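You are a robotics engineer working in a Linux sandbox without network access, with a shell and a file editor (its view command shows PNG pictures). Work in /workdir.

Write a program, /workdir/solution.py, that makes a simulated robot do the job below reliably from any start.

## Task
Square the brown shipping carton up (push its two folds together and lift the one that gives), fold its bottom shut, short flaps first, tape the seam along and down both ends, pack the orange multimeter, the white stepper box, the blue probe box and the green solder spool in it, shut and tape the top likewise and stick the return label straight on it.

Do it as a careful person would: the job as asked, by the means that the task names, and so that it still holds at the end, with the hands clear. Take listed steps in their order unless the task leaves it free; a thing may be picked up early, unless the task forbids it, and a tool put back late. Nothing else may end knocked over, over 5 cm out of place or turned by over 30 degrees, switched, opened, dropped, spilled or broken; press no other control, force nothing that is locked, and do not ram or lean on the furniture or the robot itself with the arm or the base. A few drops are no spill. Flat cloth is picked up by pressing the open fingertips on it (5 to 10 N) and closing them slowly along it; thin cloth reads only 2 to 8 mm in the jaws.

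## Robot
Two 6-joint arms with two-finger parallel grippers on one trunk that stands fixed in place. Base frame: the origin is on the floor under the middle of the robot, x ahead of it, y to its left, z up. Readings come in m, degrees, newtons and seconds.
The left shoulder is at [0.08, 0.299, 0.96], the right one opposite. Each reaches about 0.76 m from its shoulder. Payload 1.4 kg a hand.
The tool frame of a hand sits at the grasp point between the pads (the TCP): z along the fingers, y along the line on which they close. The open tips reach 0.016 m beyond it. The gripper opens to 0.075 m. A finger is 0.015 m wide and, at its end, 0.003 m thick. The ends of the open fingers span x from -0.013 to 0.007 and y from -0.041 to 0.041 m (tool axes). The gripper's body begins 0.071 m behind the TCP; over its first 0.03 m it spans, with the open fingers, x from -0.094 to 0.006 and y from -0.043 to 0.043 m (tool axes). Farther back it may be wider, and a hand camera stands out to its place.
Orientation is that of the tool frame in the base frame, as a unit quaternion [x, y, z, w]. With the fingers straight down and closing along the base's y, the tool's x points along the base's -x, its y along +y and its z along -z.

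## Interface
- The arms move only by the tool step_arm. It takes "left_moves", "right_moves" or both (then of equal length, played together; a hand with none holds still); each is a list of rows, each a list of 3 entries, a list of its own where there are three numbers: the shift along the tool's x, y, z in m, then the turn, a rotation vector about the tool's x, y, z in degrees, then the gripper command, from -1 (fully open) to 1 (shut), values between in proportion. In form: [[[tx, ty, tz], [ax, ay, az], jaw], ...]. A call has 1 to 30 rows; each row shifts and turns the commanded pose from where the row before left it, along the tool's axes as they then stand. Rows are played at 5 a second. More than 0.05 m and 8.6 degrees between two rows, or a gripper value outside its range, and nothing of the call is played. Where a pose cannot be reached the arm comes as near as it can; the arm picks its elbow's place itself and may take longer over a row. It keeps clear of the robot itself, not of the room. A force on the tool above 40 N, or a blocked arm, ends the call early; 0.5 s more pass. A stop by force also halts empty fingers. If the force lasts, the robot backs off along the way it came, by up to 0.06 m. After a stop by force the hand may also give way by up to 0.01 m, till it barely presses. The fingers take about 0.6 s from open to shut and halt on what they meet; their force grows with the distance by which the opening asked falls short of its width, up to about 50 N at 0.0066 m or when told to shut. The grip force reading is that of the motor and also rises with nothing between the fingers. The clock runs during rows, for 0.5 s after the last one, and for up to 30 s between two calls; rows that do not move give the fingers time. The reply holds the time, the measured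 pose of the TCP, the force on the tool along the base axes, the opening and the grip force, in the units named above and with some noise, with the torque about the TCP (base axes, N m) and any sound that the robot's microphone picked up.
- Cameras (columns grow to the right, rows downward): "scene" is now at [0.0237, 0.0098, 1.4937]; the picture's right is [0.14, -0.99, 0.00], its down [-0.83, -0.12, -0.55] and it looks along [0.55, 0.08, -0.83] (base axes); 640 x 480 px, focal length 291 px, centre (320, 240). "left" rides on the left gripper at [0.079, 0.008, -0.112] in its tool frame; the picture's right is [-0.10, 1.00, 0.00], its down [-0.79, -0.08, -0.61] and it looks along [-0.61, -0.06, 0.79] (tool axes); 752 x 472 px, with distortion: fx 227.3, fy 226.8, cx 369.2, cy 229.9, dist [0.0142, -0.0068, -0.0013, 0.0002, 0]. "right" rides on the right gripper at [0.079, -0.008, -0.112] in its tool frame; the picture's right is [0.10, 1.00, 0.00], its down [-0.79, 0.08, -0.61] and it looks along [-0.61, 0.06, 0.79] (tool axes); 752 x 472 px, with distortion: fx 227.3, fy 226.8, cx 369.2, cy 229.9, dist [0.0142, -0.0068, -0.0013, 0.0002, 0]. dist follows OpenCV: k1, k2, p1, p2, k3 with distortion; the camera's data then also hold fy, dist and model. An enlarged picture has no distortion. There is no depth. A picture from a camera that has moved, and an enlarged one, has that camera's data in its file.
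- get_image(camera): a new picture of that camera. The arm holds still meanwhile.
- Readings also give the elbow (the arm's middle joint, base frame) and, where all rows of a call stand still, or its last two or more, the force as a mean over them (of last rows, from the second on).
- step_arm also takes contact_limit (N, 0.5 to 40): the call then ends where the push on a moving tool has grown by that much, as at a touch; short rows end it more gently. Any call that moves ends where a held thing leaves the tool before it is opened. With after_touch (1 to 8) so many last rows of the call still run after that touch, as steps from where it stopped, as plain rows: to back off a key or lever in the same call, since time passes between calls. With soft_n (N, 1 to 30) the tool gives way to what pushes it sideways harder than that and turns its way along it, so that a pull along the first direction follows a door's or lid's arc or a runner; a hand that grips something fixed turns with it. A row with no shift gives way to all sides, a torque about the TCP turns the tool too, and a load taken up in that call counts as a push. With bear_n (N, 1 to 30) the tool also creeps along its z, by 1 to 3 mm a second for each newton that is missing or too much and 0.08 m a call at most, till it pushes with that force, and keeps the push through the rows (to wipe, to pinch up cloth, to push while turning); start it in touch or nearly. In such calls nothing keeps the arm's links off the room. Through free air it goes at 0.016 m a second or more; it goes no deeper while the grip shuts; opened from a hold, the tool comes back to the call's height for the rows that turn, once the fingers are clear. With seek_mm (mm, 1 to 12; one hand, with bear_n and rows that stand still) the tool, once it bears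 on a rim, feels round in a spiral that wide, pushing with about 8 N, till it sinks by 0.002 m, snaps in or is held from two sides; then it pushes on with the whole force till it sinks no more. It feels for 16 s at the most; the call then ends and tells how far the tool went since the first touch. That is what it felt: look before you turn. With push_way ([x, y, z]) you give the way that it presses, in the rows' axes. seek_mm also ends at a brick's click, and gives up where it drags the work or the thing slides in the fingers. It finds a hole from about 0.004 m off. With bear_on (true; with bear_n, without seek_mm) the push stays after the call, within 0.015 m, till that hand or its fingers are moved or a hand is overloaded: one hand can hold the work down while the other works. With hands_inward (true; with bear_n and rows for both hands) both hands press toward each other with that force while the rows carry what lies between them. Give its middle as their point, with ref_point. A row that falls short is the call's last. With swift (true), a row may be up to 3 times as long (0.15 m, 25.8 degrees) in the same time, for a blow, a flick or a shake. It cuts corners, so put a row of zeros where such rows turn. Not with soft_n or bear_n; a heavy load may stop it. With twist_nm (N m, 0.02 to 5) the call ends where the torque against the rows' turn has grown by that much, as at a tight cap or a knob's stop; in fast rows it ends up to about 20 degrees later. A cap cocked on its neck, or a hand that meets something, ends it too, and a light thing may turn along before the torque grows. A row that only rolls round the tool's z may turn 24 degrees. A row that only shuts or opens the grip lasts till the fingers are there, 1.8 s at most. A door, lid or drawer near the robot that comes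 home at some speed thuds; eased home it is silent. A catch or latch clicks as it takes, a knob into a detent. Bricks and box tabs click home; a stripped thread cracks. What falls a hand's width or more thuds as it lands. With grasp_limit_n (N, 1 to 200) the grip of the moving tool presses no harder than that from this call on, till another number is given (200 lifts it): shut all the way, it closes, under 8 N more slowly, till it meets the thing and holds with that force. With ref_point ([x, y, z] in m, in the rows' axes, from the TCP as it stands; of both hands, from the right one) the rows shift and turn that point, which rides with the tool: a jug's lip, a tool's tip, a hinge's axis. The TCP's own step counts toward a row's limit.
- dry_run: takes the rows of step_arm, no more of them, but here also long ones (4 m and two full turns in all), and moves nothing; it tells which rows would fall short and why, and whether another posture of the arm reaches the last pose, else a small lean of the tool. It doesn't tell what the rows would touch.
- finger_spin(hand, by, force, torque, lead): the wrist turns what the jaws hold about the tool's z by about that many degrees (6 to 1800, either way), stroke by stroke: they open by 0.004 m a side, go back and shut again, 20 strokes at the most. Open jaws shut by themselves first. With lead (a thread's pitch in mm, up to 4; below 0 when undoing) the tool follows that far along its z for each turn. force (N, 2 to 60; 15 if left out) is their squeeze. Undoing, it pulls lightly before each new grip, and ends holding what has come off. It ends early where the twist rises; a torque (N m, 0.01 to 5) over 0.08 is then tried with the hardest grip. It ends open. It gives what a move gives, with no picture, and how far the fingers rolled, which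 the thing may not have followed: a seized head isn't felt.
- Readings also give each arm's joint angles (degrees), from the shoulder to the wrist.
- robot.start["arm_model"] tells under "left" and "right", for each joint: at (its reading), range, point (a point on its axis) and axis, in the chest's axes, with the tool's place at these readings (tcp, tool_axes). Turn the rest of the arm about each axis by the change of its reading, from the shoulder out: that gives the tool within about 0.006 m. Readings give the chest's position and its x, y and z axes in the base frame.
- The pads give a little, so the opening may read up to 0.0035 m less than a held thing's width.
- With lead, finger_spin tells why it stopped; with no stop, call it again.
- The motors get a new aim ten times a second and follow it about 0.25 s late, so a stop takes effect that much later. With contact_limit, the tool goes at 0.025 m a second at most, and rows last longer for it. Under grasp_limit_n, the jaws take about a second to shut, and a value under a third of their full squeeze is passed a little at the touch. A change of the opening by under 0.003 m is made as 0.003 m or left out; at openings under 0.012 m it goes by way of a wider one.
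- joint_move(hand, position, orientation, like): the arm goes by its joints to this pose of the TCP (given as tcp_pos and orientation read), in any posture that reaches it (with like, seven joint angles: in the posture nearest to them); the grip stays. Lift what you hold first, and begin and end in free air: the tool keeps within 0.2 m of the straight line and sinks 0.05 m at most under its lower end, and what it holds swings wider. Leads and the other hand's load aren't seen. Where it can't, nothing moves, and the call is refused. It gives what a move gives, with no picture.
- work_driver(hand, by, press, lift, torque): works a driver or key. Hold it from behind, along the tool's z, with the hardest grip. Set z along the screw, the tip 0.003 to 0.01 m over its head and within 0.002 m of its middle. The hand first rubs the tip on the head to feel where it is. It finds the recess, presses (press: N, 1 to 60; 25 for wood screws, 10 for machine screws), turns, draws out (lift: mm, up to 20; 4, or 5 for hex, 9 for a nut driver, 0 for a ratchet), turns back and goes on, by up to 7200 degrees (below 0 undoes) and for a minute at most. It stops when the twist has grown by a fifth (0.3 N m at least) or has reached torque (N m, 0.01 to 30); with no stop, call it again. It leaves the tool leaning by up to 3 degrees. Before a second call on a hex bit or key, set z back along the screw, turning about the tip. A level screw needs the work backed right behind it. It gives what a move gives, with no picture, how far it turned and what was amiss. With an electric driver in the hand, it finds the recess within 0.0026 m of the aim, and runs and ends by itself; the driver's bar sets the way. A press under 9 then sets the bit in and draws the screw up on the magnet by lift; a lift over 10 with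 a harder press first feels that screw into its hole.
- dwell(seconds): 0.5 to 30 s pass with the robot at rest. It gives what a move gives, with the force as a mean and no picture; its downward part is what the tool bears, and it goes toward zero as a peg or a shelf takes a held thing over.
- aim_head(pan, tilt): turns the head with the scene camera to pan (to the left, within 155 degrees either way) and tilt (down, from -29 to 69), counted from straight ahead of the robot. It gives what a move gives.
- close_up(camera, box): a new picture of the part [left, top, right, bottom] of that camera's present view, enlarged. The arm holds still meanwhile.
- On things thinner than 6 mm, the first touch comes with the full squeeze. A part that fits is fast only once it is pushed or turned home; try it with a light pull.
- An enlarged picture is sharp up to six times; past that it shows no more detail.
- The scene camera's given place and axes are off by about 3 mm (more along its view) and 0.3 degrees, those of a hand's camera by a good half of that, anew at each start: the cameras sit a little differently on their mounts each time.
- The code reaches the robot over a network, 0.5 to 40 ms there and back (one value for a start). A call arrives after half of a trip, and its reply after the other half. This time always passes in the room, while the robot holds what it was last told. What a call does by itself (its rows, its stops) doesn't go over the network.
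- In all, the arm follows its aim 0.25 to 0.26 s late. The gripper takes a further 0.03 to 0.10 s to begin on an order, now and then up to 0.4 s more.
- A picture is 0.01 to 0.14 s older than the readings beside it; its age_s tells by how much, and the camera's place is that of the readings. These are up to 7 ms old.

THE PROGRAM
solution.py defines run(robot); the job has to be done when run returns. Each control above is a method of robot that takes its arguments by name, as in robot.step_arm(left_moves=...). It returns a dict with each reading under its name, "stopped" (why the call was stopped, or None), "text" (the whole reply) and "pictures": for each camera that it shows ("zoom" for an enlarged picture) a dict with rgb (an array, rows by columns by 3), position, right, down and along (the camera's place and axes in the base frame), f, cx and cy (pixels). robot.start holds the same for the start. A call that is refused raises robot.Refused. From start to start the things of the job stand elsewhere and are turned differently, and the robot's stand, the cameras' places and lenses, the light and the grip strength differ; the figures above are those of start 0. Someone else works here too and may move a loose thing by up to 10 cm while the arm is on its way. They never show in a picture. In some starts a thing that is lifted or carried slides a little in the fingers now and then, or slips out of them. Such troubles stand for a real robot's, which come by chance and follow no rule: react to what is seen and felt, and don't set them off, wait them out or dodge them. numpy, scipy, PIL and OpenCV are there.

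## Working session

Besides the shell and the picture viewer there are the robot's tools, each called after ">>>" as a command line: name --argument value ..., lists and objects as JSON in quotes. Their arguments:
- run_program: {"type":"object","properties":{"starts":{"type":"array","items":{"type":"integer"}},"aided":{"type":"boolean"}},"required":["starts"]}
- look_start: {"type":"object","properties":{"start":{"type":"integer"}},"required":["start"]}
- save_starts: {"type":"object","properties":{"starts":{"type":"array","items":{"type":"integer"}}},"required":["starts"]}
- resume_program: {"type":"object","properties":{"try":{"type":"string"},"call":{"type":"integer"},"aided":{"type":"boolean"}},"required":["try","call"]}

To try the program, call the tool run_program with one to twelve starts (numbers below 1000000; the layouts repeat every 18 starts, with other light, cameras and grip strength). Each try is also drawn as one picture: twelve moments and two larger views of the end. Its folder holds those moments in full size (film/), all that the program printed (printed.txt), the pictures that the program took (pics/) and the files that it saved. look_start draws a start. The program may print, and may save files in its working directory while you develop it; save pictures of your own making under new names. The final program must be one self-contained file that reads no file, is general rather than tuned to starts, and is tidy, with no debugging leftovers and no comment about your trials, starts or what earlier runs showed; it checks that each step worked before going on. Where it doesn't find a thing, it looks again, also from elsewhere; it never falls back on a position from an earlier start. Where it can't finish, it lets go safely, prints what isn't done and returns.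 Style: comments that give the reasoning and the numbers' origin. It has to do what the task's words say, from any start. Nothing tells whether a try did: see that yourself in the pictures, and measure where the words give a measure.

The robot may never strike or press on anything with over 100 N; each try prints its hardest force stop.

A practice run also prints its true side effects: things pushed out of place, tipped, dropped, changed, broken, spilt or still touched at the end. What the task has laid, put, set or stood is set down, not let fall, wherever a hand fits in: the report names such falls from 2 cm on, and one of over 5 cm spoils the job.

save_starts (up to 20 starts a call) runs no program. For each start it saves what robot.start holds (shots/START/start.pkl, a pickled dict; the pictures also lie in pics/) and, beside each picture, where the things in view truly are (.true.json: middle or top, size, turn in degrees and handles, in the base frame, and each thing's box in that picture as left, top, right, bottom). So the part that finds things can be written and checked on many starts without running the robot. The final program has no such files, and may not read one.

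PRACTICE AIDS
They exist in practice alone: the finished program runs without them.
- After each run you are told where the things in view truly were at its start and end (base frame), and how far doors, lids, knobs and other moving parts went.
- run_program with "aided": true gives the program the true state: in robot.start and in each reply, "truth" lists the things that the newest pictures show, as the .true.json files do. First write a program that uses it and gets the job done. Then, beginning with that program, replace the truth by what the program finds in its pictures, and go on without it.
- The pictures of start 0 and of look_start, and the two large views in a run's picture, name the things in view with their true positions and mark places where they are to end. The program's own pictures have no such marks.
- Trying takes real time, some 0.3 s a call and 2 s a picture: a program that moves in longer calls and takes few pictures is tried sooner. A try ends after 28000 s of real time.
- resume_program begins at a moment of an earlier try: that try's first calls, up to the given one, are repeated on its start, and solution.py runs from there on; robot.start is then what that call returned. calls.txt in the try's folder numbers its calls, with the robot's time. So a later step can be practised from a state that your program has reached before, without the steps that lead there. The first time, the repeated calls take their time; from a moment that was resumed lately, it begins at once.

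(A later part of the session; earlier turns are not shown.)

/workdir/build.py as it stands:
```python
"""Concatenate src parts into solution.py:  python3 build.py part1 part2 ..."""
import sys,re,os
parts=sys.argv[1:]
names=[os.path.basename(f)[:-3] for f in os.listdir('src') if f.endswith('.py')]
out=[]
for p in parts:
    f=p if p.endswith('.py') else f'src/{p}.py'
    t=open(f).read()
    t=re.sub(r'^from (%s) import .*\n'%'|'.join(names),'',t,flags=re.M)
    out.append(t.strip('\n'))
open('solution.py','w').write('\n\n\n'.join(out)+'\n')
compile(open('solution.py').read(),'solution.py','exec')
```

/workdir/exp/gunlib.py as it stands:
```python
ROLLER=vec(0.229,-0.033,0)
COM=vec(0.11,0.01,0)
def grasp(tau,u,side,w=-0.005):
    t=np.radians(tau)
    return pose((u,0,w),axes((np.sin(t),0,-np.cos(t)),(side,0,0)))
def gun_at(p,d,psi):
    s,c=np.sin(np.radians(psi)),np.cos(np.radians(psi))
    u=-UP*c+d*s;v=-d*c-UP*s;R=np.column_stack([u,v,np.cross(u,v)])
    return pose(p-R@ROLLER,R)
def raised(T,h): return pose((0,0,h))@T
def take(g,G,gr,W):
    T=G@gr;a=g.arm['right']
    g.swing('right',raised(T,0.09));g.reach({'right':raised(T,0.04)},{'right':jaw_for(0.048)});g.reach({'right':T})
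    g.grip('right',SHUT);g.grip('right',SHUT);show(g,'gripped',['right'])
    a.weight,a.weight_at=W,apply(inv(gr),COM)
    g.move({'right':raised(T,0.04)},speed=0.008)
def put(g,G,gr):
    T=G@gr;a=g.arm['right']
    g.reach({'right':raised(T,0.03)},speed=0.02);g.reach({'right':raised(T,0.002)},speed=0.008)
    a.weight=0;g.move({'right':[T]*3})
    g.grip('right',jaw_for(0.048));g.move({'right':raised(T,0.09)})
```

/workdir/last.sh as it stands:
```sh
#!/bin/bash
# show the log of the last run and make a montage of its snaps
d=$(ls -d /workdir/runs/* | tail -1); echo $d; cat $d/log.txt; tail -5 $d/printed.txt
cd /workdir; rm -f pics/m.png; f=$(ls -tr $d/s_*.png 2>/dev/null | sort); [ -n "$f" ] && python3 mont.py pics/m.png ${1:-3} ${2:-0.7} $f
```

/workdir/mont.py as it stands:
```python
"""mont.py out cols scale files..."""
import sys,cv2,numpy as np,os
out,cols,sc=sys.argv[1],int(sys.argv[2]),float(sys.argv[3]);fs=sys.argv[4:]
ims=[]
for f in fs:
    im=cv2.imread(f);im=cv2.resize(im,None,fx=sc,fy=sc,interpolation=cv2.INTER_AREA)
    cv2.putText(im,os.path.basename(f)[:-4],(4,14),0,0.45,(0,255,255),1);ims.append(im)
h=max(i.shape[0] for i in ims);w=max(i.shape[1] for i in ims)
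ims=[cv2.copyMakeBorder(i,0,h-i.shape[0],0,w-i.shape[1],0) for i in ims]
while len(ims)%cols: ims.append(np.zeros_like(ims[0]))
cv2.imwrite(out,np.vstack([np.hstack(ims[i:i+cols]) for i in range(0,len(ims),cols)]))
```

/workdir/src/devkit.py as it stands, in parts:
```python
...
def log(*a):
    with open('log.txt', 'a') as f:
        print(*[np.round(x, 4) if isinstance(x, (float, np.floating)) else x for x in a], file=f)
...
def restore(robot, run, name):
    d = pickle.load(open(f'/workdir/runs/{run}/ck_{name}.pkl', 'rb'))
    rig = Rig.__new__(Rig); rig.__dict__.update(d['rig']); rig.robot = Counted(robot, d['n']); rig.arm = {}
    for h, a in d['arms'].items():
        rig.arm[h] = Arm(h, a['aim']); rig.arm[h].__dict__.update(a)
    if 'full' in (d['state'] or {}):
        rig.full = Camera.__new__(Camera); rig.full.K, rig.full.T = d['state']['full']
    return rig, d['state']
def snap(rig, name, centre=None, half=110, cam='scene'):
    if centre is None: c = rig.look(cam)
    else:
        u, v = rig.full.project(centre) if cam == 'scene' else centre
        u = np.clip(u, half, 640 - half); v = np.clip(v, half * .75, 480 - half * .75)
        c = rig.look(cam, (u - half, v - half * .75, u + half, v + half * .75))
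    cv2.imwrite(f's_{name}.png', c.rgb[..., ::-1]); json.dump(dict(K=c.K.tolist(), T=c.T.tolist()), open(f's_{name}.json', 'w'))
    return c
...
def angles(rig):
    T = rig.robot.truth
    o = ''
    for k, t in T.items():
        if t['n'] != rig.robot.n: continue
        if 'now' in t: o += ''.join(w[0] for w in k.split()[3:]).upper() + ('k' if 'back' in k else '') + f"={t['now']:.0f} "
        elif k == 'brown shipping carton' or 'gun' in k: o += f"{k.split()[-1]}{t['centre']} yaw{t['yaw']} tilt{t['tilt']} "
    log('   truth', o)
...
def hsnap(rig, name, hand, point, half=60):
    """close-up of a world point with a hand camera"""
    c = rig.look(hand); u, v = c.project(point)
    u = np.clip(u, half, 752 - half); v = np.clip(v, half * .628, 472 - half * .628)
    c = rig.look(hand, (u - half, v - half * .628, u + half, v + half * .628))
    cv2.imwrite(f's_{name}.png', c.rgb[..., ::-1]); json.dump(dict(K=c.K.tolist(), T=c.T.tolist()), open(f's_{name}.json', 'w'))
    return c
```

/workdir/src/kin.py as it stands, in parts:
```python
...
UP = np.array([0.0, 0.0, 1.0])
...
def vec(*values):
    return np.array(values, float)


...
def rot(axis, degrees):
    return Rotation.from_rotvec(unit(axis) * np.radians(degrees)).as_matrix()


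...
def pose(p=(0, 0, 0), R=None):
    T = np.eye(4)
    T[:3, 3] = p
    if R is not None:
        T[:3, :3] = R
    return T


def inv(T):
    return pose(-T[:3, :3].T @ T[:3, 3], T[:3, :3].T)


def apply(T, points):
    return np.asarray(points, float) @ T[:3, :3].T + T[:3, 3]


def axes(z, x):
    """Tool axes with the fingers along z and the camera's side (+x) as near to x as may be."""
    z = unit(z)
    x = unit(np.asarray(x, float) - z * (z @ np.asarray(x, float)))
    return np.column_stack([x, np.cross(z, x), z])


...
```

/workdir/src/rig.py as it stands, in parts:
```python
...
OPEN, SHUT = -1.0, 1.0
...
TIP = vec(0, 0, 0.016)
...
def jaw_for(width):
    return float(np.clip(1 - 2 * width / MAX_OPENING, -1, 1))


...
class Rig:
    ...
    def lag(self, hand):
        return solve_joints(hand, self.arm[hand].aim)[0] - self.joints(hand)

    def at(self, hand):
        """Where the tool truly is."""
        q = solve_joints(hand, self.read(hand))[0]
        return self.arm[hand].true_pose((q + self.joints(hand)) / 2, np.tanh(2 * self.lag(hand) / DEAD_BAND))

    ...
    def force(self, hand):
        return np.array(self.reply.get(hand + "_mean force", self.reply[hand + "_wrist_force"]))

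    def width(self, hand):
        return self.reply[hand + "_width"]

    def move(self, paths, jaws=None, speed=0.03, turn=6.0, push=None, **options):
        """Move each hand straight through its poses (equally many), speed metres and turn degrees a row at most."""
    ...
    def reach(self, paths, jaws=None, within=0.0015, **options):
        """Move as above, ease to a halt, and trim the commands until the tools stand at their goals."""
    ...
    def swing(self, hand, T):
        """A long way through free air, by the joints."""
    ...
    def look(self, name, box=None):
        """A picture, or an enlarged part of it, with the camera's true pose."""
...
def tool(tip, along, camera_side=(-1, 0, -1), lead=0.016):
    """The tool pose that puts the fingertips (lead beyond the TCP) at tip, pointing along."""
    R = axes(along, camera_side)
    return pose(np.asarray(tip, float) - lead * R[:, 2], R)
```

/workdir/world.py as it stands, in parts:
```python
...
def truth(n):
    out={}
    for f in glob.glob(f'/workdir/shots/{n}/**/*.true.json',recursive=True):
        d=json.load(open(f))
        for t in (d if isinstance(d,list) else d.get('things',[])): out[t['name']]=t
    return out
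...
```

>>> resume_program --try "008_start0" --call 69 --aided true

```text
start 0: the program ran to its end; ended at 114 s after 43 calls; force stops 0; side effects: pc gun is still touched; picture: runs/021_start0/film.png
truly, at the start (base frame, m): brown shipping carton middle [0.487, 0.125, 0.742], turned -90.0 degrees; orange multimeter middle [0.372, 0.333, 0.755], turned 164.0 degrees; brown shipping carton inside top [0.447, 0.125, 0.818], turned -90.0 degrees; white stepper box middle [0.362, 0.445, 0.759], turned -40.0 degrees; blue probe box middle [0.495, 0.316, 0.752], turned -167.0 degrees; green solder spool middle [0.492, -0.36, 0.754], turned -75.0 degrees; return label middle [0.597, 0.36, 0.815], turned -90.0 degrees; brown shipping carton back bottom flap middle [0.403, -0.025, 0.751], turned to 0.0 degrees (shut 90.0, open 0.0); brown shipping carton left bottom flap middle [0.407, 0.16, 0.748], turned to 0.0 degrees (shut 90.0, open 0.0); brown shipping carton front bottom flap middle [0.403, 0.125, 0.742], turned to 0.0 degrees (shut 90.0, open 0.0); brown shipping carton back wall middle [0.487, -0.025, 0.751], turned to 178.0 degrees (shut 90.0, open 0.0); brown shipping carton left wall middle [0.487, 0.16, 0.748], turned to 2.0 degrees (shut 90.0, open 0.0); brown shipping carton left top flap middle [0.567, 0.16, 0.748], turned to 0.0 degrees (shut 90.0, open 0.0); brown shipping carton back top flap middle [0.571, -0.025, 0.751], turned to 0.0 degrees (shut 90.0, open 0.0); white sleeve middle [0.399, 0.586, 0.762], turned 90.0 degrees; label feeder middle [0.623, 0.36, 0.777], turned -90.0 degrees
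truly, at the end (base frame, m): brown shipping carton middle [0.487, 0.125, 0.742], turned -90.0 degrees; orange multimeter middle [0.372, 0.333, 0.755], turned 164.0 degrees; brown shipping carton inside top [0.447, 0.125, 0.818], turned -90.0 degrees; white stepper box middle [0.362, 0.445, 0.759], turned -40.0 degrees; blue probe box middle [0.495, 0.316, 0.752], turned -167.0 degrees; green solder spool middle [0.492, -0.36, 0.754], turned -75.0 degrees; return label middle [0.597, 0.36, 0.815], turned -90.0 degrees; blue tape gun middle [0.513, -0.131, 0.942], turned 13.0 degrees; brown shipping carton back wall middle [0.487, -0.025, 0.751], turned to 178.0 degrees (shut 90.0, open 0.0); brown shipping carton back top flap middle [0.571, -0.025, 0.751], turned to 0.0 degrees (shut 90.0, open 0.0); brown shipping carton back bottom flap middle [0.403, -0.025, 0.751], turned to 0.0 degrees (shut 90.0, open 0.0); white sleeve middle [0.399, 0.586, 0.762], turned 90.0 degrees; carton leaflet middle [0.753, 0.05, 0.873], turned -90.0 degrees; white sleeve middle [0.399, 0.612, 0.762], turned 90.0 degrees; white sleeve middle [0.399, 0.638, 0.762], turned 90.0 degrees; white sleeve middle [0.399, 0.664, 0.762], turned 90.0 degrees
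truly, parts that move: brown shipping carton back bottom flap turns from 90 (shut) to 0 (open) degrees: 0 at the start, 0 to 0 on the way, 0 at the end; brown shipping carton left bottom flap turns from 90 (shut) to 0 (open) degrees: 0 at the start, 0 to 0 on the way, 0 at the end; brown shipping carton front bottom flap turns from 90 (shut) to 0 (open) degrees: 0 at the start, 0 to 0 on the way, 0 at the end; brown shipping carton back wall turns from 90 (shut) to 0 (open) degrees: 178 at the start, 178 to 178 on the way, 178 at the end; brown shipping carton left wall turns from 90 (shut) to 0 (open) degrees: 2 at the start, 2 to 2 on the way, 2 at the end; brown shipping carton left top flap turns from 90 (shut) to 0 (open) degrees: 0 at the start, 0 to 0 on the way, 0 at the end; brown shipping carton back top flap turns from 90 (shut) to 0 (open) degrees: 0 at the start, 0 to 0 on the way, 0 at the end
```

```bash
cd /workdir && ./last.sh 2 1.0 | cut -c1-250
```

```text
/workdir/runs/021_start0
gripped [79] r: p[ 0.4458 -0.2838  0.765 ] miss[1.4 0.7 1. ] F[-9.43 -1.48  1.49] w0.0217
w [81] r: p[ 0.4453 -0.2835  0.8232] miss[ 0.9  1.  -0.8] F[-0.5  -0.75 -8.7 ] w0.0217
   lag [ 0.39 -3.06 -2.05  0.34 -1.06 -0.76] [ 0.   -1.3  -0.82 -1.16 -0.42 -0.01] [ 1. -1. -1.  1. -1. -1.]
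w [82] r: p[ 0.4436 -0.2837  0.793 ] miss[-0.8  0.8 -1. ] F[ 0.87 -0.47 -1.1 ] w0.0217
   lag [ 0.39  0.11 -0.32 -2.32 -1.18 -0.76] [ 0.   -1.3  -0.79 -1.16 -0.42 -0.01] [ 1.  1.  1. -1. -1. -1.]
w [83] r: p[ 0.4474 -0.2854  0.829 ] miss[ 3.  -0.9  5. ] F[-9.93 -1.47 -3.41] w0.0217
   lag [ 0.48  0.58 -1.62  0.59  0.23  0.65] [ 0.   -1.3  -0.76 -0.6  -0.36 -0.04] [ 1.  1. -1.  1.  1.  1.]
w [84] r: p[ 0.4452 -0.2855  0.8262] miss[ 0.8 -1.   2.2] F[ 9.56  1.22 -4.48] w0.0217
   lag [-0.42 -2.69 -0.08 -3.08 -1.41 -0.64] [ 0.   -1.3  -0.87 -1.71 -0.47  0.01] [-1. -1.  1. -1. -1. -1.]
   truth carton[0.487, 0.125, 0.742] yaw-90.0 tilt0 gun[0.507, -0.261, 0.836] yaw10.0 tilt6 BBFk=0 BWk=178 BTFk=0 
{'name': 'blue tape gun', 'centre': [0.507, -0.261, 0.836], 'size': [0.307, 0.125, 0.058], 'yaw': 10.0, 'tilt': 6, 'foot_top_z': [0.792, 0.881], 'handles': [[0.419, -0.294, 0.827]], 'n': 85}
52.7929 22.5807
   truth carton[0.487, 0.125, 0.742] yaw-90.0 tilt0 gun[0.391, -0.299, 0.769] yaw62.0 tilt0 
gripped [105] r: p[ 0.3789 -0.3445  0.7634] miss[ 0.1  0.1 -0.6] F[-0.04 -2.07  5.52] w0.0219
47.4597
over [111] r: p[ 0.5131 -0.1103  0.9888] miss[-0.3  0.3 -0.2] F[ 5.54  3.78 -4.26] w0.0219
   lag [-0.67 -2.89 -0.38 -6.33  0.89 -1.27] [ 0.   -1.33 -1.25 -4.97  0.16 -0.13]
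   truth carton[0.487, 0.125, 0.742] yaw-90.0 tilt0 gun[0.513, -0.131, 0.942] yaw13.0 tilt91 BBFk=0 BWk=178 BTFk=0 
{'name': 'blue tape gun', 'centre': [0.513, -0.131, 0.942], 'size': [0.307, 0.125, 0.058], 'yaw': 13.0, 'tilt': 91, 'foot_top_z': [0.788, 1.096], 'handles': [[0.507, -0.115, 1.036]], 'n': 112}
[[-0.0006  0.2594 -0.9658  0.5083]
 [-0.0005 -0.9658 -0.2594 -0.1116]
 [-1.      0.0003  0.0007  1.0288]
 [ 0.      0.      0.      1.    ]]
CHECKPOINT gun call 112 t 113.9
```

View /workdir/pics/m.png

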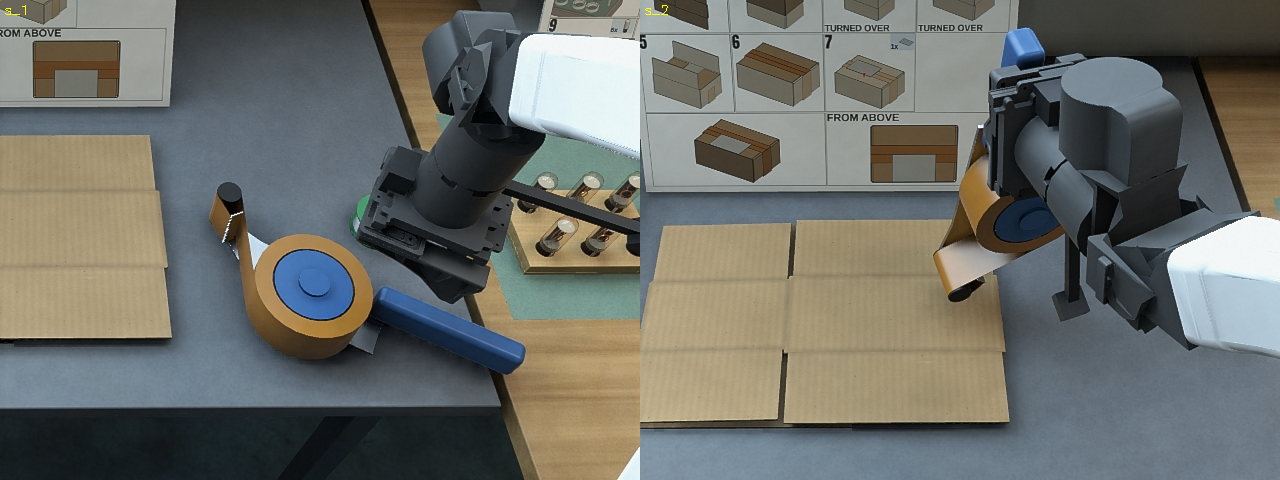

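```bash
cd /workdir && cat > exp/e12.py <<'EOF'
def run(robot):
    g,st=restore(robot,'021_start0','gun')
    B=grasp(15,0.04,1);a=g.arm['right'];a.push_at=apply(inv(B),ROLLER)
    d=rot(UP,100)@vec(1,0,0);p0=vec(0.49,-0.11,0.7645);Z=vec(0,0,0)
    T=lambda s,h,psi: gun_at(p0+s*d+h*UP,d,psi)@B
    def rep(n,pic=True):
        r=apply(g.at('right')@inv(B),ROLLER);log(n,f'[{g.robot.n}] roller s={(r-p0)@d:.4f} h={r[2]-p0[2]:.4f} F',g.force('right'),'lag',g.lag('right').round(1))
        if pic: snap(g,n,r+vec(0,-0.02,0.01),45)
    Lh=lambda z:tool((0.44,0.2,z),(0.3,-0.2,-1))
    g.swing('left',Lh(0.85));g.reach({'left':Lh(0.755)},{'left':SHUT});g.move({'left':[Lh(0.746)]*3},push={'left':vec(0,0,-12)})
    g.reach({'right':T(0,0.01,0)});rep('00')
    g.move({'right':[T(0,0,0)]*4},push={'right':vec(0,0,-5)},speed=0.004);rep('01')
    g.move({'right':[T(0.04,0,0)]},speed=0.006);rep('02')
    g.move({'right':[T(0.10,0,0)]},speed=0.006);rep('03')
    g.move({'right':[T(0.10,0,0)]*2},push={'right':Z});g.move({'right':[T(0.14,0.03,0)]},speed=0.006);rep('04')
    g.move({'right':[T(0.17,0.0,0)]},speed=0.006);g.move({'right':[T(0.17,0,0)]*2},push={'right':vec(0,0,-5)});rep('05')
    g.move({'right':[T(0.20,0.0,30)]},speed=0.008);rep('06')
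    g.move({'right':[T(0.21,0.0,42)]},push={'right':Z},speed=0.008);rep('07')
    g.move({'right':[T(0.23,0.015,50)]},speed=0.008);rep('08')
    g.move({'right':[T(0.25,0.035,60)]},speed=0.008);rep('09')
    g.move({'right':[T(0.26,0.07,30)]},speed=0.008);rep('10',False)
    snap(g,'11',vec(0.47,0.02,0.76),90);angles(g)
    log(g.reply['text'])
EOF
python3 build.py kin rig calib devkit exp/gunlib.py exp/e12.py
```

```text
(no output)
```

>>> resume_program --try "021_start0" --call 112 --aided true

```text
start 0: the program ran to its end; ended at 146 s after 30 calls; force stops 0; side effects: pc carton left bottom is still touched; pc gun is still touched; picture: runs/022_start0/film.png
truly, at the start (base frame, m): brown shipping carton middle [0.487, 0.125, 0.742], turned -90.0 degrees; orange multimeter middle [0.372, 0.333, 0.755], turned 164.0 degrees; brown shipping carton inside top [0.447, 0.125, 0.818], turned -90.0 degrees; white stepper box middle [0.362, 0.445, 0.759], turned -40.0 degrees; blue probe box middle [0.495, 0.316, 0.752], turned -167.0 degrees; green solder spool middle [0.492, -0.36, 0.754], turned -75.0 degrees; return label middle [0.597, 0.36, 0.815], turned -90.0 degrees; brown shipping carton back bottom flap middle [0.403, -0.025, 0.751], turned to 0.0 degrees (shut 90.0, open 0.0); brown shipping carton left bottom flap middle [0.407, 0.16, 0.748], turned to 0.0 degrees (shut 90.0, open 0.0); brown shipping carton front bottom flap middle [0.403, 0.125, 0.742], turned to 0.0 degrees (shut 90.0, open 0.0); brown shipping carton back wall middle [0.487, -0.025, 0.751], turned to 178.0 degrees (shut 90.0, open 0.0); brown shipping carton left wall middle [0.487, 0.16, 0.748], turned to 2.0 degrees (shut 90.0, open 0.0);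 brown shipping carton left top flap middle [0.567, 0.16, 0.748], turned to 0.0 degrees (shut 90.0, open 0.0); brown shipping carton back top flap middle [0.571, -0.025, 0.751], turned to 0.0 degrees (shut 90.0, open 0.0); white sleeve middle [0.399, 0.586, 0.762], turned 90.0 degrees; label feeder middle [0.623, 0.36, 0.777], turned -90.0 degrees
truly, at the end (base frame, m): brown shipping carton middle [0.487, 0.125, 0.742], turned -90.0 degrees; orange multimeter middle [0.372, 0.333, 0.755], turned 164.0 degrees; brown shipping carton inside top [0.447, 0.125, 0.818], turned -90.0 degrees; white stepper box middle [0.362, 0.445, 0.759], turned -40.0 degrees; blue probe box middle [0.495, 0.316, 0.752], turned -167.0 degrees; green solder spool middle [0.492, -0.36, 0.754], turned -75.0 degrees; return label middle [0.597, 0.36, 0.815], turned -90.0 degrees; brown shipping carton left bottom flap middle [0.407, 0.16, 0.748], turned to 0.2 degrees (shut 90.0, open 0.0); brown shipping carton left wall middle [0.487, 0.16, 0.748], turned to 2.0 degrees (shut 90.0, open 0.0); blue tape gun middle [0.464, 0.033, 0.932], turned 98.0 degrees; brown shipping carton front bottom flap middle [0.403, 0.125, 0.742], turned to 0.1 degrees (shut 90.0, open 0.0); brown shipping carton left top flap middle [0.567, 0.161, 0.748], turned to 0.0 degrees (shut 90.0, open 0.0); brown shipping carton front top flap middle [0.571, 0.125, 0.742], turned to -0.0 degrees (shut 90.0, open 0.0); brown shipping carton back bottom flap middle [0.403, -0.025, 0.751], turned to 0.0 degrees (shut 90.0, open 0.0); brown shipping carton back wall middle [0.487, -0.025, 0.751], turned to 178.0 degrees (shut 90.0, open 0.0); label feeder middle [0.623, 0.36, 0.777], turned -90.0 degrees
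truly, parts that move: brown shipping carton back bottom flap turns from 90 (shut) to 0 (open) degrees: 0 at the start, 0 to 0 on the way, 0 at the end; brown shipping carton left bottom flap turns from 90 (shut) to 0 (open) degrees: 0 at the start, 0 to 0.2 on the way, 0.2 at the end; brown shipping carton front bottom flap turns from 90 (shut) to 0 (open) degrees: 0 at the start, 0 to 0.1 on the way, 0.1 at the end; brown shipping carton back wall turns from 90 (shut) to 0 (open) degrees: 178 at the start, 178 to 178 on the way, 178 at the end; brown shipping carton left wall turns from 90 (shut) to 0 (open) degrees: 2 at the start, 2 to 2 on the way, 2 at the end; brown shipping carton left top flap turns from 90 (shut) to 0 (open) degrees: 0 at the start, 0 to 0 on the way, 0 at the end; brown shipping carton back top flap turns from 90 (shut) to 0 (open) degrees: 0 at the start, 0 to 0 on the way, 0 at the end; brown shipping carton front top flap turns from 90 (shut) to 0 (open) degrees: 0 at the start, 0 to 0 on the way, -0 at the end
```

```bash
cd /workdir && ./last.sh 4 0.7 | cut -c1-250
```

```text
/workdir/runs/022_start0
00 [119] roller s=0.0011 h=0.0100 F [ 8.   5.2 -4.9] lag [-0.6 -2.8  0.  -7.1  1.3  0.4]
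01 [121] roller s=-0.0004 h=-0.0028 F [-0.7  1.1  6.4] lag [-0.5  1.7  1.2 -0.6  1.  -0.9]
02 [123] roller s=0.0347 h=-0.0027 F [-5.5 -5.   1.1] lag [ 0.7  1.7 -1.3  3.5  0.8 -0.1]
03 [125] roller s=0.0925 h=-0.0026 F [-5.  -6.3  0.8] lag [ 0.8  1.9 -1.   2.6  1.1  0.1]
04 [128] roller s=0.1431 h=0.0313 F [-4.4 -7.9 -4.1] lag [ 0.5  0.3 -2.9 -2.2  1.8  0.2]
05 [131] roller s=0.1708 h=-0.0021 F [-4.8 -7.9  2.9] lag [ 0.4  1.7 -1.   0.5  1.1 -0.7]
06 [133] roller s=0.1929 h=-0.0019 F [-0.5  0.1  4.7] lag [-0.2  1.9  1.4  0.6 -1.1 -1.7]
07 [135] roller s=0.2105 h=0.0041 F [1.  2.7 1.8] lag [-0.6  0.4  0.1 -7.4 -1.4  2.3]
08 [137] roller s=0.2285 h=0.0201 F [1.3 1.8 2.5] lag [-0.5  0.7 -0.2 -7.  -1.5  3.2]
09 [139] roller s=0.2484 h=0.0418 F [-4.9 -0.8  3.8] lag [-0.4  1.2 -2.  -5.7 -1.4  2.9]
10 [141] roller s=0.2642 h=0.0728 F [ 0.2 -1.9 -9.9] lag [ 0.4 -3.1 -3.  -3.   1.4 -0.1]
   truth carton[0.487, 0.125, 0.742] yaw-90.0 tilt0 gun[0.464, 0.033, 0.932] yaw98.0 tilt91 BWk=178 BBFk=0 LBF=0 LW=2 FBF=0 LTF=0 FTF=-0 
t: 146.3
left_tcp_pos: [0.4309, 0.1994, 0.7681]
left_orientation: [0.059, 0.979, -0.084, 0.178]
left_wrist_force: [1.4, 0.9, 16.6]
left_ft_torque: [0.02, 0.34, 0.06]
left_width: 0.0
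left_finger_force: 36.6
left_joint angles: [11.7, 31.5, 0.0, 117.5, 9.2, 83.5, 6.0]
left_elbow: [0.215, 0.2681, 1.1852]
right_tcp_pos: [0.4679, 0.0263, 0.9915]
right_orientation: [0.101, 0.766, 0.285, 0.567]
right_wrist_force: [0.2, -1.9, -9.9]
right_ft_torque: [0.16, -0.11, 0.09]
right_width: 0.0219
right_finger_force: 49.4
right_joint angles: [43.2, 14.5, 0.0, 123.0, -35.3, 113.5, 39.1]
right_elbow: [0.123, -0.2409, 1.2158]
right joints allow a turn about the tool's z of: [70.0, -150.0]
chest position: [-0.0001, -0.0002, 0.9599]
chest axes: [[1.0, 0.0, 0.0002], [0.0, 1.0, 0.0001], [-0.0002, -0.0001, 1.0]]
head pan, tilt: [-0.1, 52.0]
```

View /workdir/pics/m.png

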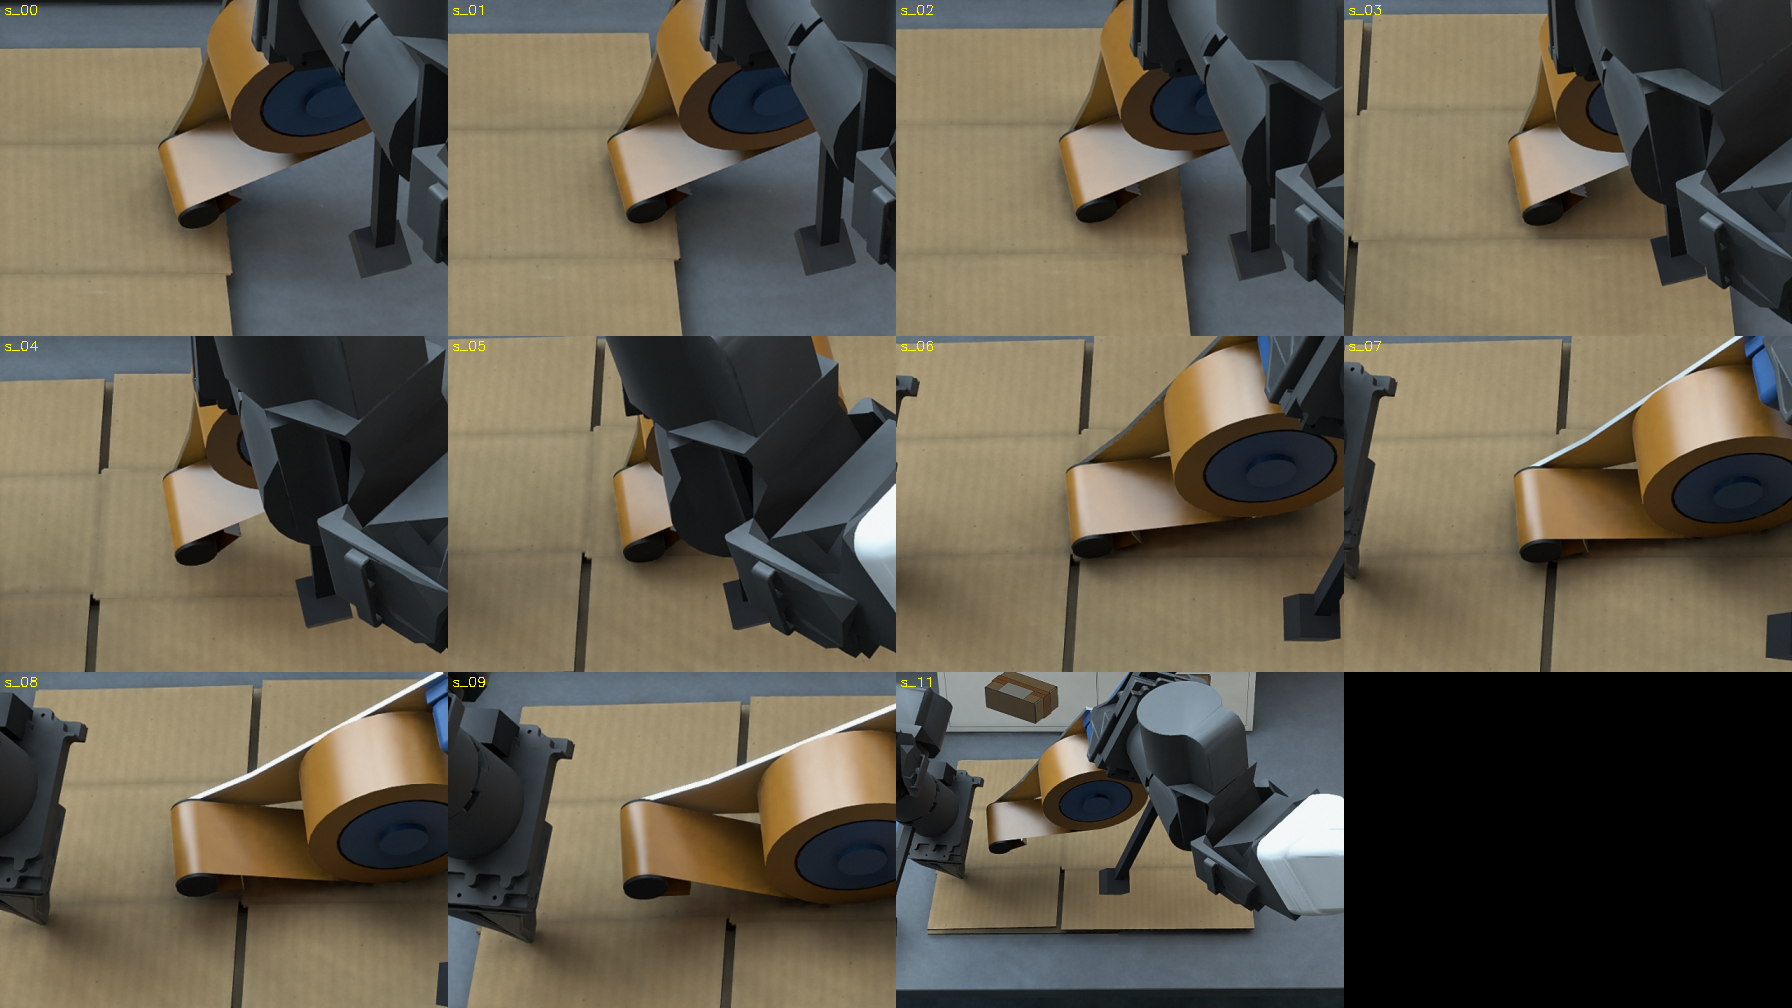

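```bash
cd /workdir && cat > exp/sqlib.py <<'EOF'
DOWN=axes((0,0,-1),(-1,0,0))
def finger(p,lean,tilt,own=(0,0,0.016),yaw=0):
    R=rot(UP,yaw)@rot((1,0,0),lean)@rot((0,1,0),-tilt)@DOWN
    return pose(np.asarray(p)-R@np.asarray(own),R)
EOF
cat > exp/e8.py <<'EOF'
def run(robot):
    g,st=restore(robot,'008_start0','cal')
    Z=vec(0,0,0)
    g.swing('left',finger((0.482,0.25,0.85),-30,30));g.swing('right',finger((0.482,-0.15,0.85),30,30))
    for k,(ll,lr,w,z0) in enumerate(((30,21,0.05,0.741),(30,30,0.04,0.741),(30,39,0,0.741),(30,39,0,0.745),(20,39,0,0.741),(10,39,0,0.741),(30,30,0,0.741),(30,12,0.075,0.741))):
        g.look('scene');c=g.robot.truth['brown shipping carton']['centre'];dy=c[1]-0.125;x=c[0]-0.005
        L=lambda y,z: finger((x,y,z),-ll,30)
        own=(0,-w/2,0.016)
        R=lambda y,z: finger((x,y,z),lr,30,own)
        g.arm['right'].push_at=vec(*own)
        yl,yr=0.238+dy,-0.1335+dy+(0.004 if w else 0)
        g.reach({'left':L(yl+0.012,0.765),'right':R(yr-0.014,0.765)},{'left':SHUT,'right':jaw_for(w)})
        g.reach({'left':L(yl+0.012,0.743),'right':R(yr-0.014,z0+0.002)})
        g.move({'left':L(yl,0.739),'right':R(yr,z0)},speed=0.005)
        out=[]
        for F,z in ((6,0),(8,0.015),(11,0.015),(14,0.015),(16,0.015),(18,0.015),(20,0.015)):
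            ok=g.move({'left':[L(yl,0.739)]*4,'right':[R(yr,z0+z)]*4},push={'left':vec(0,-F,-0.3*F),'right':vec(0,F,0)})
            g.look('scene');T=g.robot.truth
            a=T['brown shipping carton left wall']['now'];out.append((F,a,T['brown shipping carton']['tilt']))
            if a>5 or not ok: break
        log((ll,lr,w,z0),out,'tips',apply(g.at('left'),TIP),apply(g.at('right'),own),g.width('right'))
        if k<2 or k==7: hsnap(g,f'{k}R','right',apply(g.at('right'),TIP),70)
        g.move({'left':[L(yl,0.739)]*5,'right':[R(yr,z0)]*5},push={'left':Z,'right':Z})
        g.move({'left':L(yl+0.015,0.76),'right':R(yr-0.015,0.75)});g.move({'right':R(yr-0.015,0.77)})
EOF
python3 build.py kin rig calib devkit exp/sqlib.py exp/e8.py
```

```text
(no output)
```

>>> resume_program --try "008_start0" --call 69 --aided true

```text
start 0: the program ran to its end; ended at 234 s after 212 calls; force stops 0; side effects: none; picture: runs/023_start0/film.png
truly, at the start (base frame, m): brown shipping carton middle [0.487, 0.125, 0.742], turned -90.0 degrees; orange multimeter middle [0.372, 0.333, 0.755], turned 164.0 degrees; brown shipping carton inside top [0.447, 0.125, 0.818], turned -90.0 degrees; white stepper box middle [0.362, 0.445, 0.759], turned -40.0 degrees; blue probe box middle [0.495, 0.316, 0.752], turned -167.0 degrees; green solder spool middle [0.492, -0.36, 0.754], turned -75.0 degrees; return label middle [0.597, 0.36, 0.815], turned -90.0 degrees; brown shipping carton back bottom flap middle [0.403, -0.025, 0.751], turned to 0.0 degrees (shut 90.0, open 0.0); brown shipping carton left bottom flap middle [0.407, 0.16, 0.748], turned to 0.0 degrees (shut 90.0, open 0.0); brown shipping carton front bottom flap middle [0.403, 0.125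, 0.742], turned to 0.0 degrees (shut 90.0, open 0.0); brown shipping carton back wall middle [0.487, -0.025, 0.751], turned to 178.0 degrees (shut 90.0, open 0.0); brown shipping carton left wall middle [0.487, 0.16, 0.748], turned to 2.0 degrees (shut 90.0, open 0.0); brown shipping carton left top flap middle [0.567, 0.16, 0.748], turned to 0.0 degrees (shut 90.0, open 0.0); brown shipping carton back top flap middle [0.571, -0.025, 0.751], turned to 0.0 degrees (shut 90.0, open 0.0); white sleeve middle [0.399, 0.586, 0.762], turned 90.0 degrees; label feeder middle [0.623, 0.36, 0.777], turned -90.0 degrees
truly, at the end (base frame, m): brown shipping carton middle [0.482, 0.117, 0.742], turned -93.0 degrees; orange multimeter middle [0.372, 0.333, 0.755], turned 164.0 degrees; brown shipping carton inside top [0.442, 0.119, 0.818], turned -93.0 degrees; white stepper box middle [0.362, 0.445, 0.759], turned -40.0 degrees; blue probe box middle [0.495, 0.316, 0.752], turned -167.0 degrees; green solder spool middle [0.492, -0.36, 0.754], turned -75.0 degrees; return label middle [0.597, 0.36, 0.815], turned -90.0 degrees; brown shipping carton back wall middle [0.474, -0.033, 0.751], turned to 178.0 degrees (shut 90.0, open 0.0); brown shipping carton left wall middle [0.484, 0.152, 0.748], turned to 2.0 degrees (shut 90.0, open 0.0); brown shipping carton right bottom flap middle [0.392, -0.064, 0.744], turned to -0.0 degrees (shut 90.0, open 0.0); brown shipping carton left bottom flap middle [0.404, 0.156, 0.748], turned to 0.0 degrees (shut 90.0, open 0.0); brown shipping carton back top flap middle [0.557, -0.038, 0.751], turned to 0.0 degrees (shut 90.0, open 0.0); brown shipping carton back bottom flap middle [0.39, -0.028, 0.751], turned to 0.0 degrees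 (shut 90.0, open 0.0); brown shipping carton left top flap middle [0.564, 0.147, 0.748], turned to 0.0 degrees (shut 90.0, open 0.0); brown shipping carton front bottom flap middle [0.398, 0.121, 0.742], turned to 0.0 degrees (shut 90.0, open 0.0); blue tape gun middle [0.516, -0.26, 0.769], turned 8.0 degrees
truly, parts that move: brown shipping carton back bottom flap turns from 90 (shut) to 0 (open) degrees: 0 at the start, 0 to 0 on the way, 0 at the end; brown shipping carton left bottom flap turns from 90 (shut) to 0 (open) degrees: 0 at the start, 0 to 0 on the way, 0 at the end; brown shipping carton front bottom flap turns from 90 (shut) to 0 (open) degrees: 0 at the start, 0 to 0 on the way, 0 at the end; brown shipping carton back wall turns from 90 (shut) to 0 (open) degrees: 178 at the start, 178 to 178 on the way, 178 at the end; brown shipping carton left wall turns from 90 (shut) to 0 (open) degrees: 2 at the start, 2 to 2 on the way, 2 at the end; brown shipping carton left top flap turns from 90 (shut) to 0 (open) degrees: 0 at the start, 0 to 0 on the way, 0 at the end; brown shipping carton back top flap turns from 90 (shut) to 0 (open) degrees: 0 at the start, 0 to 0 on the way, 0 at the end; brown shipping carton front top flap turns from 90 (shut) to 0 (open) degrees: 0 at the start, 0 to 0 on the way, 0 at the end
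```

```bash
cd /workdir && ./last.sh 3 0.6 | cut -c1-290
```

```text
/workdir/runs/023_start0
(30, 21, 0.05, 0.741) [(6, 2.0, 0), (8, 2.0, 2), (11, 2.0, 2), (14, 2.0, 2), (16, 2.0, 2), (18, 2.0, 2), (20, 2.0, 2)] tips [0.4803 0.2315 0.7373] [ 0.4819 -0.1206  0.7585] 0.0517
(30, 30, 0.04, 0.741) [(6, 2.0, 0), (8, 2.0, 2), (11, 2.0, 2), (14, 2.0, 2), (16, 2.0, 2), (18, 2.0, 2), (20, 2.0, 2)] tips [0.4795 0.2302 0.7384] [ 0.4829 -0.1215  0.7592] 0.0417
(30, 39, 0, 0.741) [(6, 2.0, 0), (8, 2.0, 1), (11, 2.0, 1), (14, 2.0, 1), (16, 2.0, 1), (18, 2.0, 1), (20, 2.0, 1)] tips [0.4805 0.2246 0.7389] [ 0.4748 -0.1325  0.7498] 0.0
(30, 39, 0, 0.745) [(6, 2.0, 0), (8, 2.0, 2), (11, 2.0, 2), (14, 2.0, 2), (16, 2.0, 2), (18, 2.0, 2), (20, 2.0, 2)] tips [0.4777 0.2249 0.7388] [ 0.4748 -0.1324  0.7598] 0.0
(20, 39, 0, 0.741) [(6, 2.0, 0), (8, 2.0, 2), (11, 2.0, 2), (14, 2.0, 2), (16, 2.0, 2), (18, 2.0, 2), (20, 2.0, 2)] tips [0.4803 0.2219 0.7397] [ 0.4746 -0.1346  0.7569] 0.0
(10, 39, 0, 0.741) [(6, 2.0, 0), (8, 2.0, 2), (11, 2.0, 2), (14, 2.0, 2), (16, 2.0, 2), (18, 2.0, 2), (20, 2.0, 2)] tips [0.4778 0.2189 0.7377] [ 0.4736 -0.1375  0.7558] 0.0
(30, 30, 0, 0.741) [(6, 2.0, 0), (8, 2.0, 3), (11, 2.0, 3), (14, 2.0, 3), (16, 2.0, 3), (18, 2.0, 3), (20, 2.0, 3)] tips [0.4726 0.2221 0.7371] [ 0.4794 -0.1346  0.7622] 0.0
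  STOPPED call 275 step_arm stopped in row 4 (right hand): the arm was blocked; the commanded pose is now the measured one
(30, 12, 0.075, 0.741) [(6, 2.0, 0), (8, 2.0, 2), (11, 2.0, 2), (14, 2.0, 2), (16, 2.0, 2), (18, 2.0, 2)] tips [0.4749 0.2296 0.7386] [ 0.4763 -0.1357  0.7573] 0.075
```

```bash
cd /workdir; ls; ls src exp runs; wc -l src/*.py exp/*.py; cat build.py last.sh
```

```text
boxfit.py
build.py
dev.py
exp
fitm.py
fitm2.py
handview.py
kin_test.py
last.sh
lay.py
match.py
mont.py
o0.txt
o1.txt
pfit.py
pics
runs
sfm.py
shots
solution.py
src
start0
stiff.py
t1.py
t2.py
t3.py
t4.py
truthtab.py
world.py
exp:
e1.py
e10.py
e11.py
e12.py
e2.py
e3.py
e4.py
e5.py
e6.py
e7.py
e8.py
e9.py
gunlib.py
sqlib.py

runs:
002_start0
003_start0
004_start0
005_start0
006_start0
006_start11
007_start0
007_start11
008_start0
009_start0
010_start0
011_start0
012_start0
013_start0
014_start0
015_start0
016_start0
017_start0
018_start0
019_start0
020_start0
021_start0
022_start0
023_start0

src:
body.py
calib.py
devkit.py
kin.py
rig.py
   54 src/body.py
  109 src/calib.py
   66 src/devkit.py
  112 src/kin.py
  229 src/rig.py
   34 exp/e1.py
   10 exp/e10.py
   19 exp/e11.py
   23 exp/e12.py
   30 exp/e2.py
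   29 exp/e3.py
   33 exp/e4.py
   16 exp/e5.py
   17 exp/e6.py
   12 exp/e7.py
   24 exp/e8.py
   23 exp/e9.py
   21 exp/gunlib.py
    4 exp/sqlib.py
  865 total
"""Concatenate src parts into solution.py:  python3 build.py part1 part2 ..."""
import sys,re,os
parts=sys.argv[1:]
names=[os.path.basename(f)[:-3] for f in os.listdir('src') if f.endswith('.py')]
out=[]
for p in parts:
    f=p if p.endswith('.py') else f'src/{p}.py'
    t=open(f).read()
    t=re.sub(r'^from (%s) import .*\n'%'|'.join(names),'',t,flags=re.M)
    out.append(t.strip('\n'))
open('solution.py','w').write('\n\n\n'.join(out)+'\n')
compile(open('solution.py').read(),'solution.py','exec')
#!/bin/bash
# show the log of the last run and make a montage of its snaps
d=$(ls -d /workdir/runs/* | tail -1); echo $d; cat $d/log.txt; tail -5 $d/printed.txt
cd /workdir; rm -f pics/m.png; f=$(ls -tr $d/s_*.png 2>/dev/null | sort); [ -n "$f" ] && python3 mont.py pics/m.png ${1:-3} ${2:-0.7} $f
```

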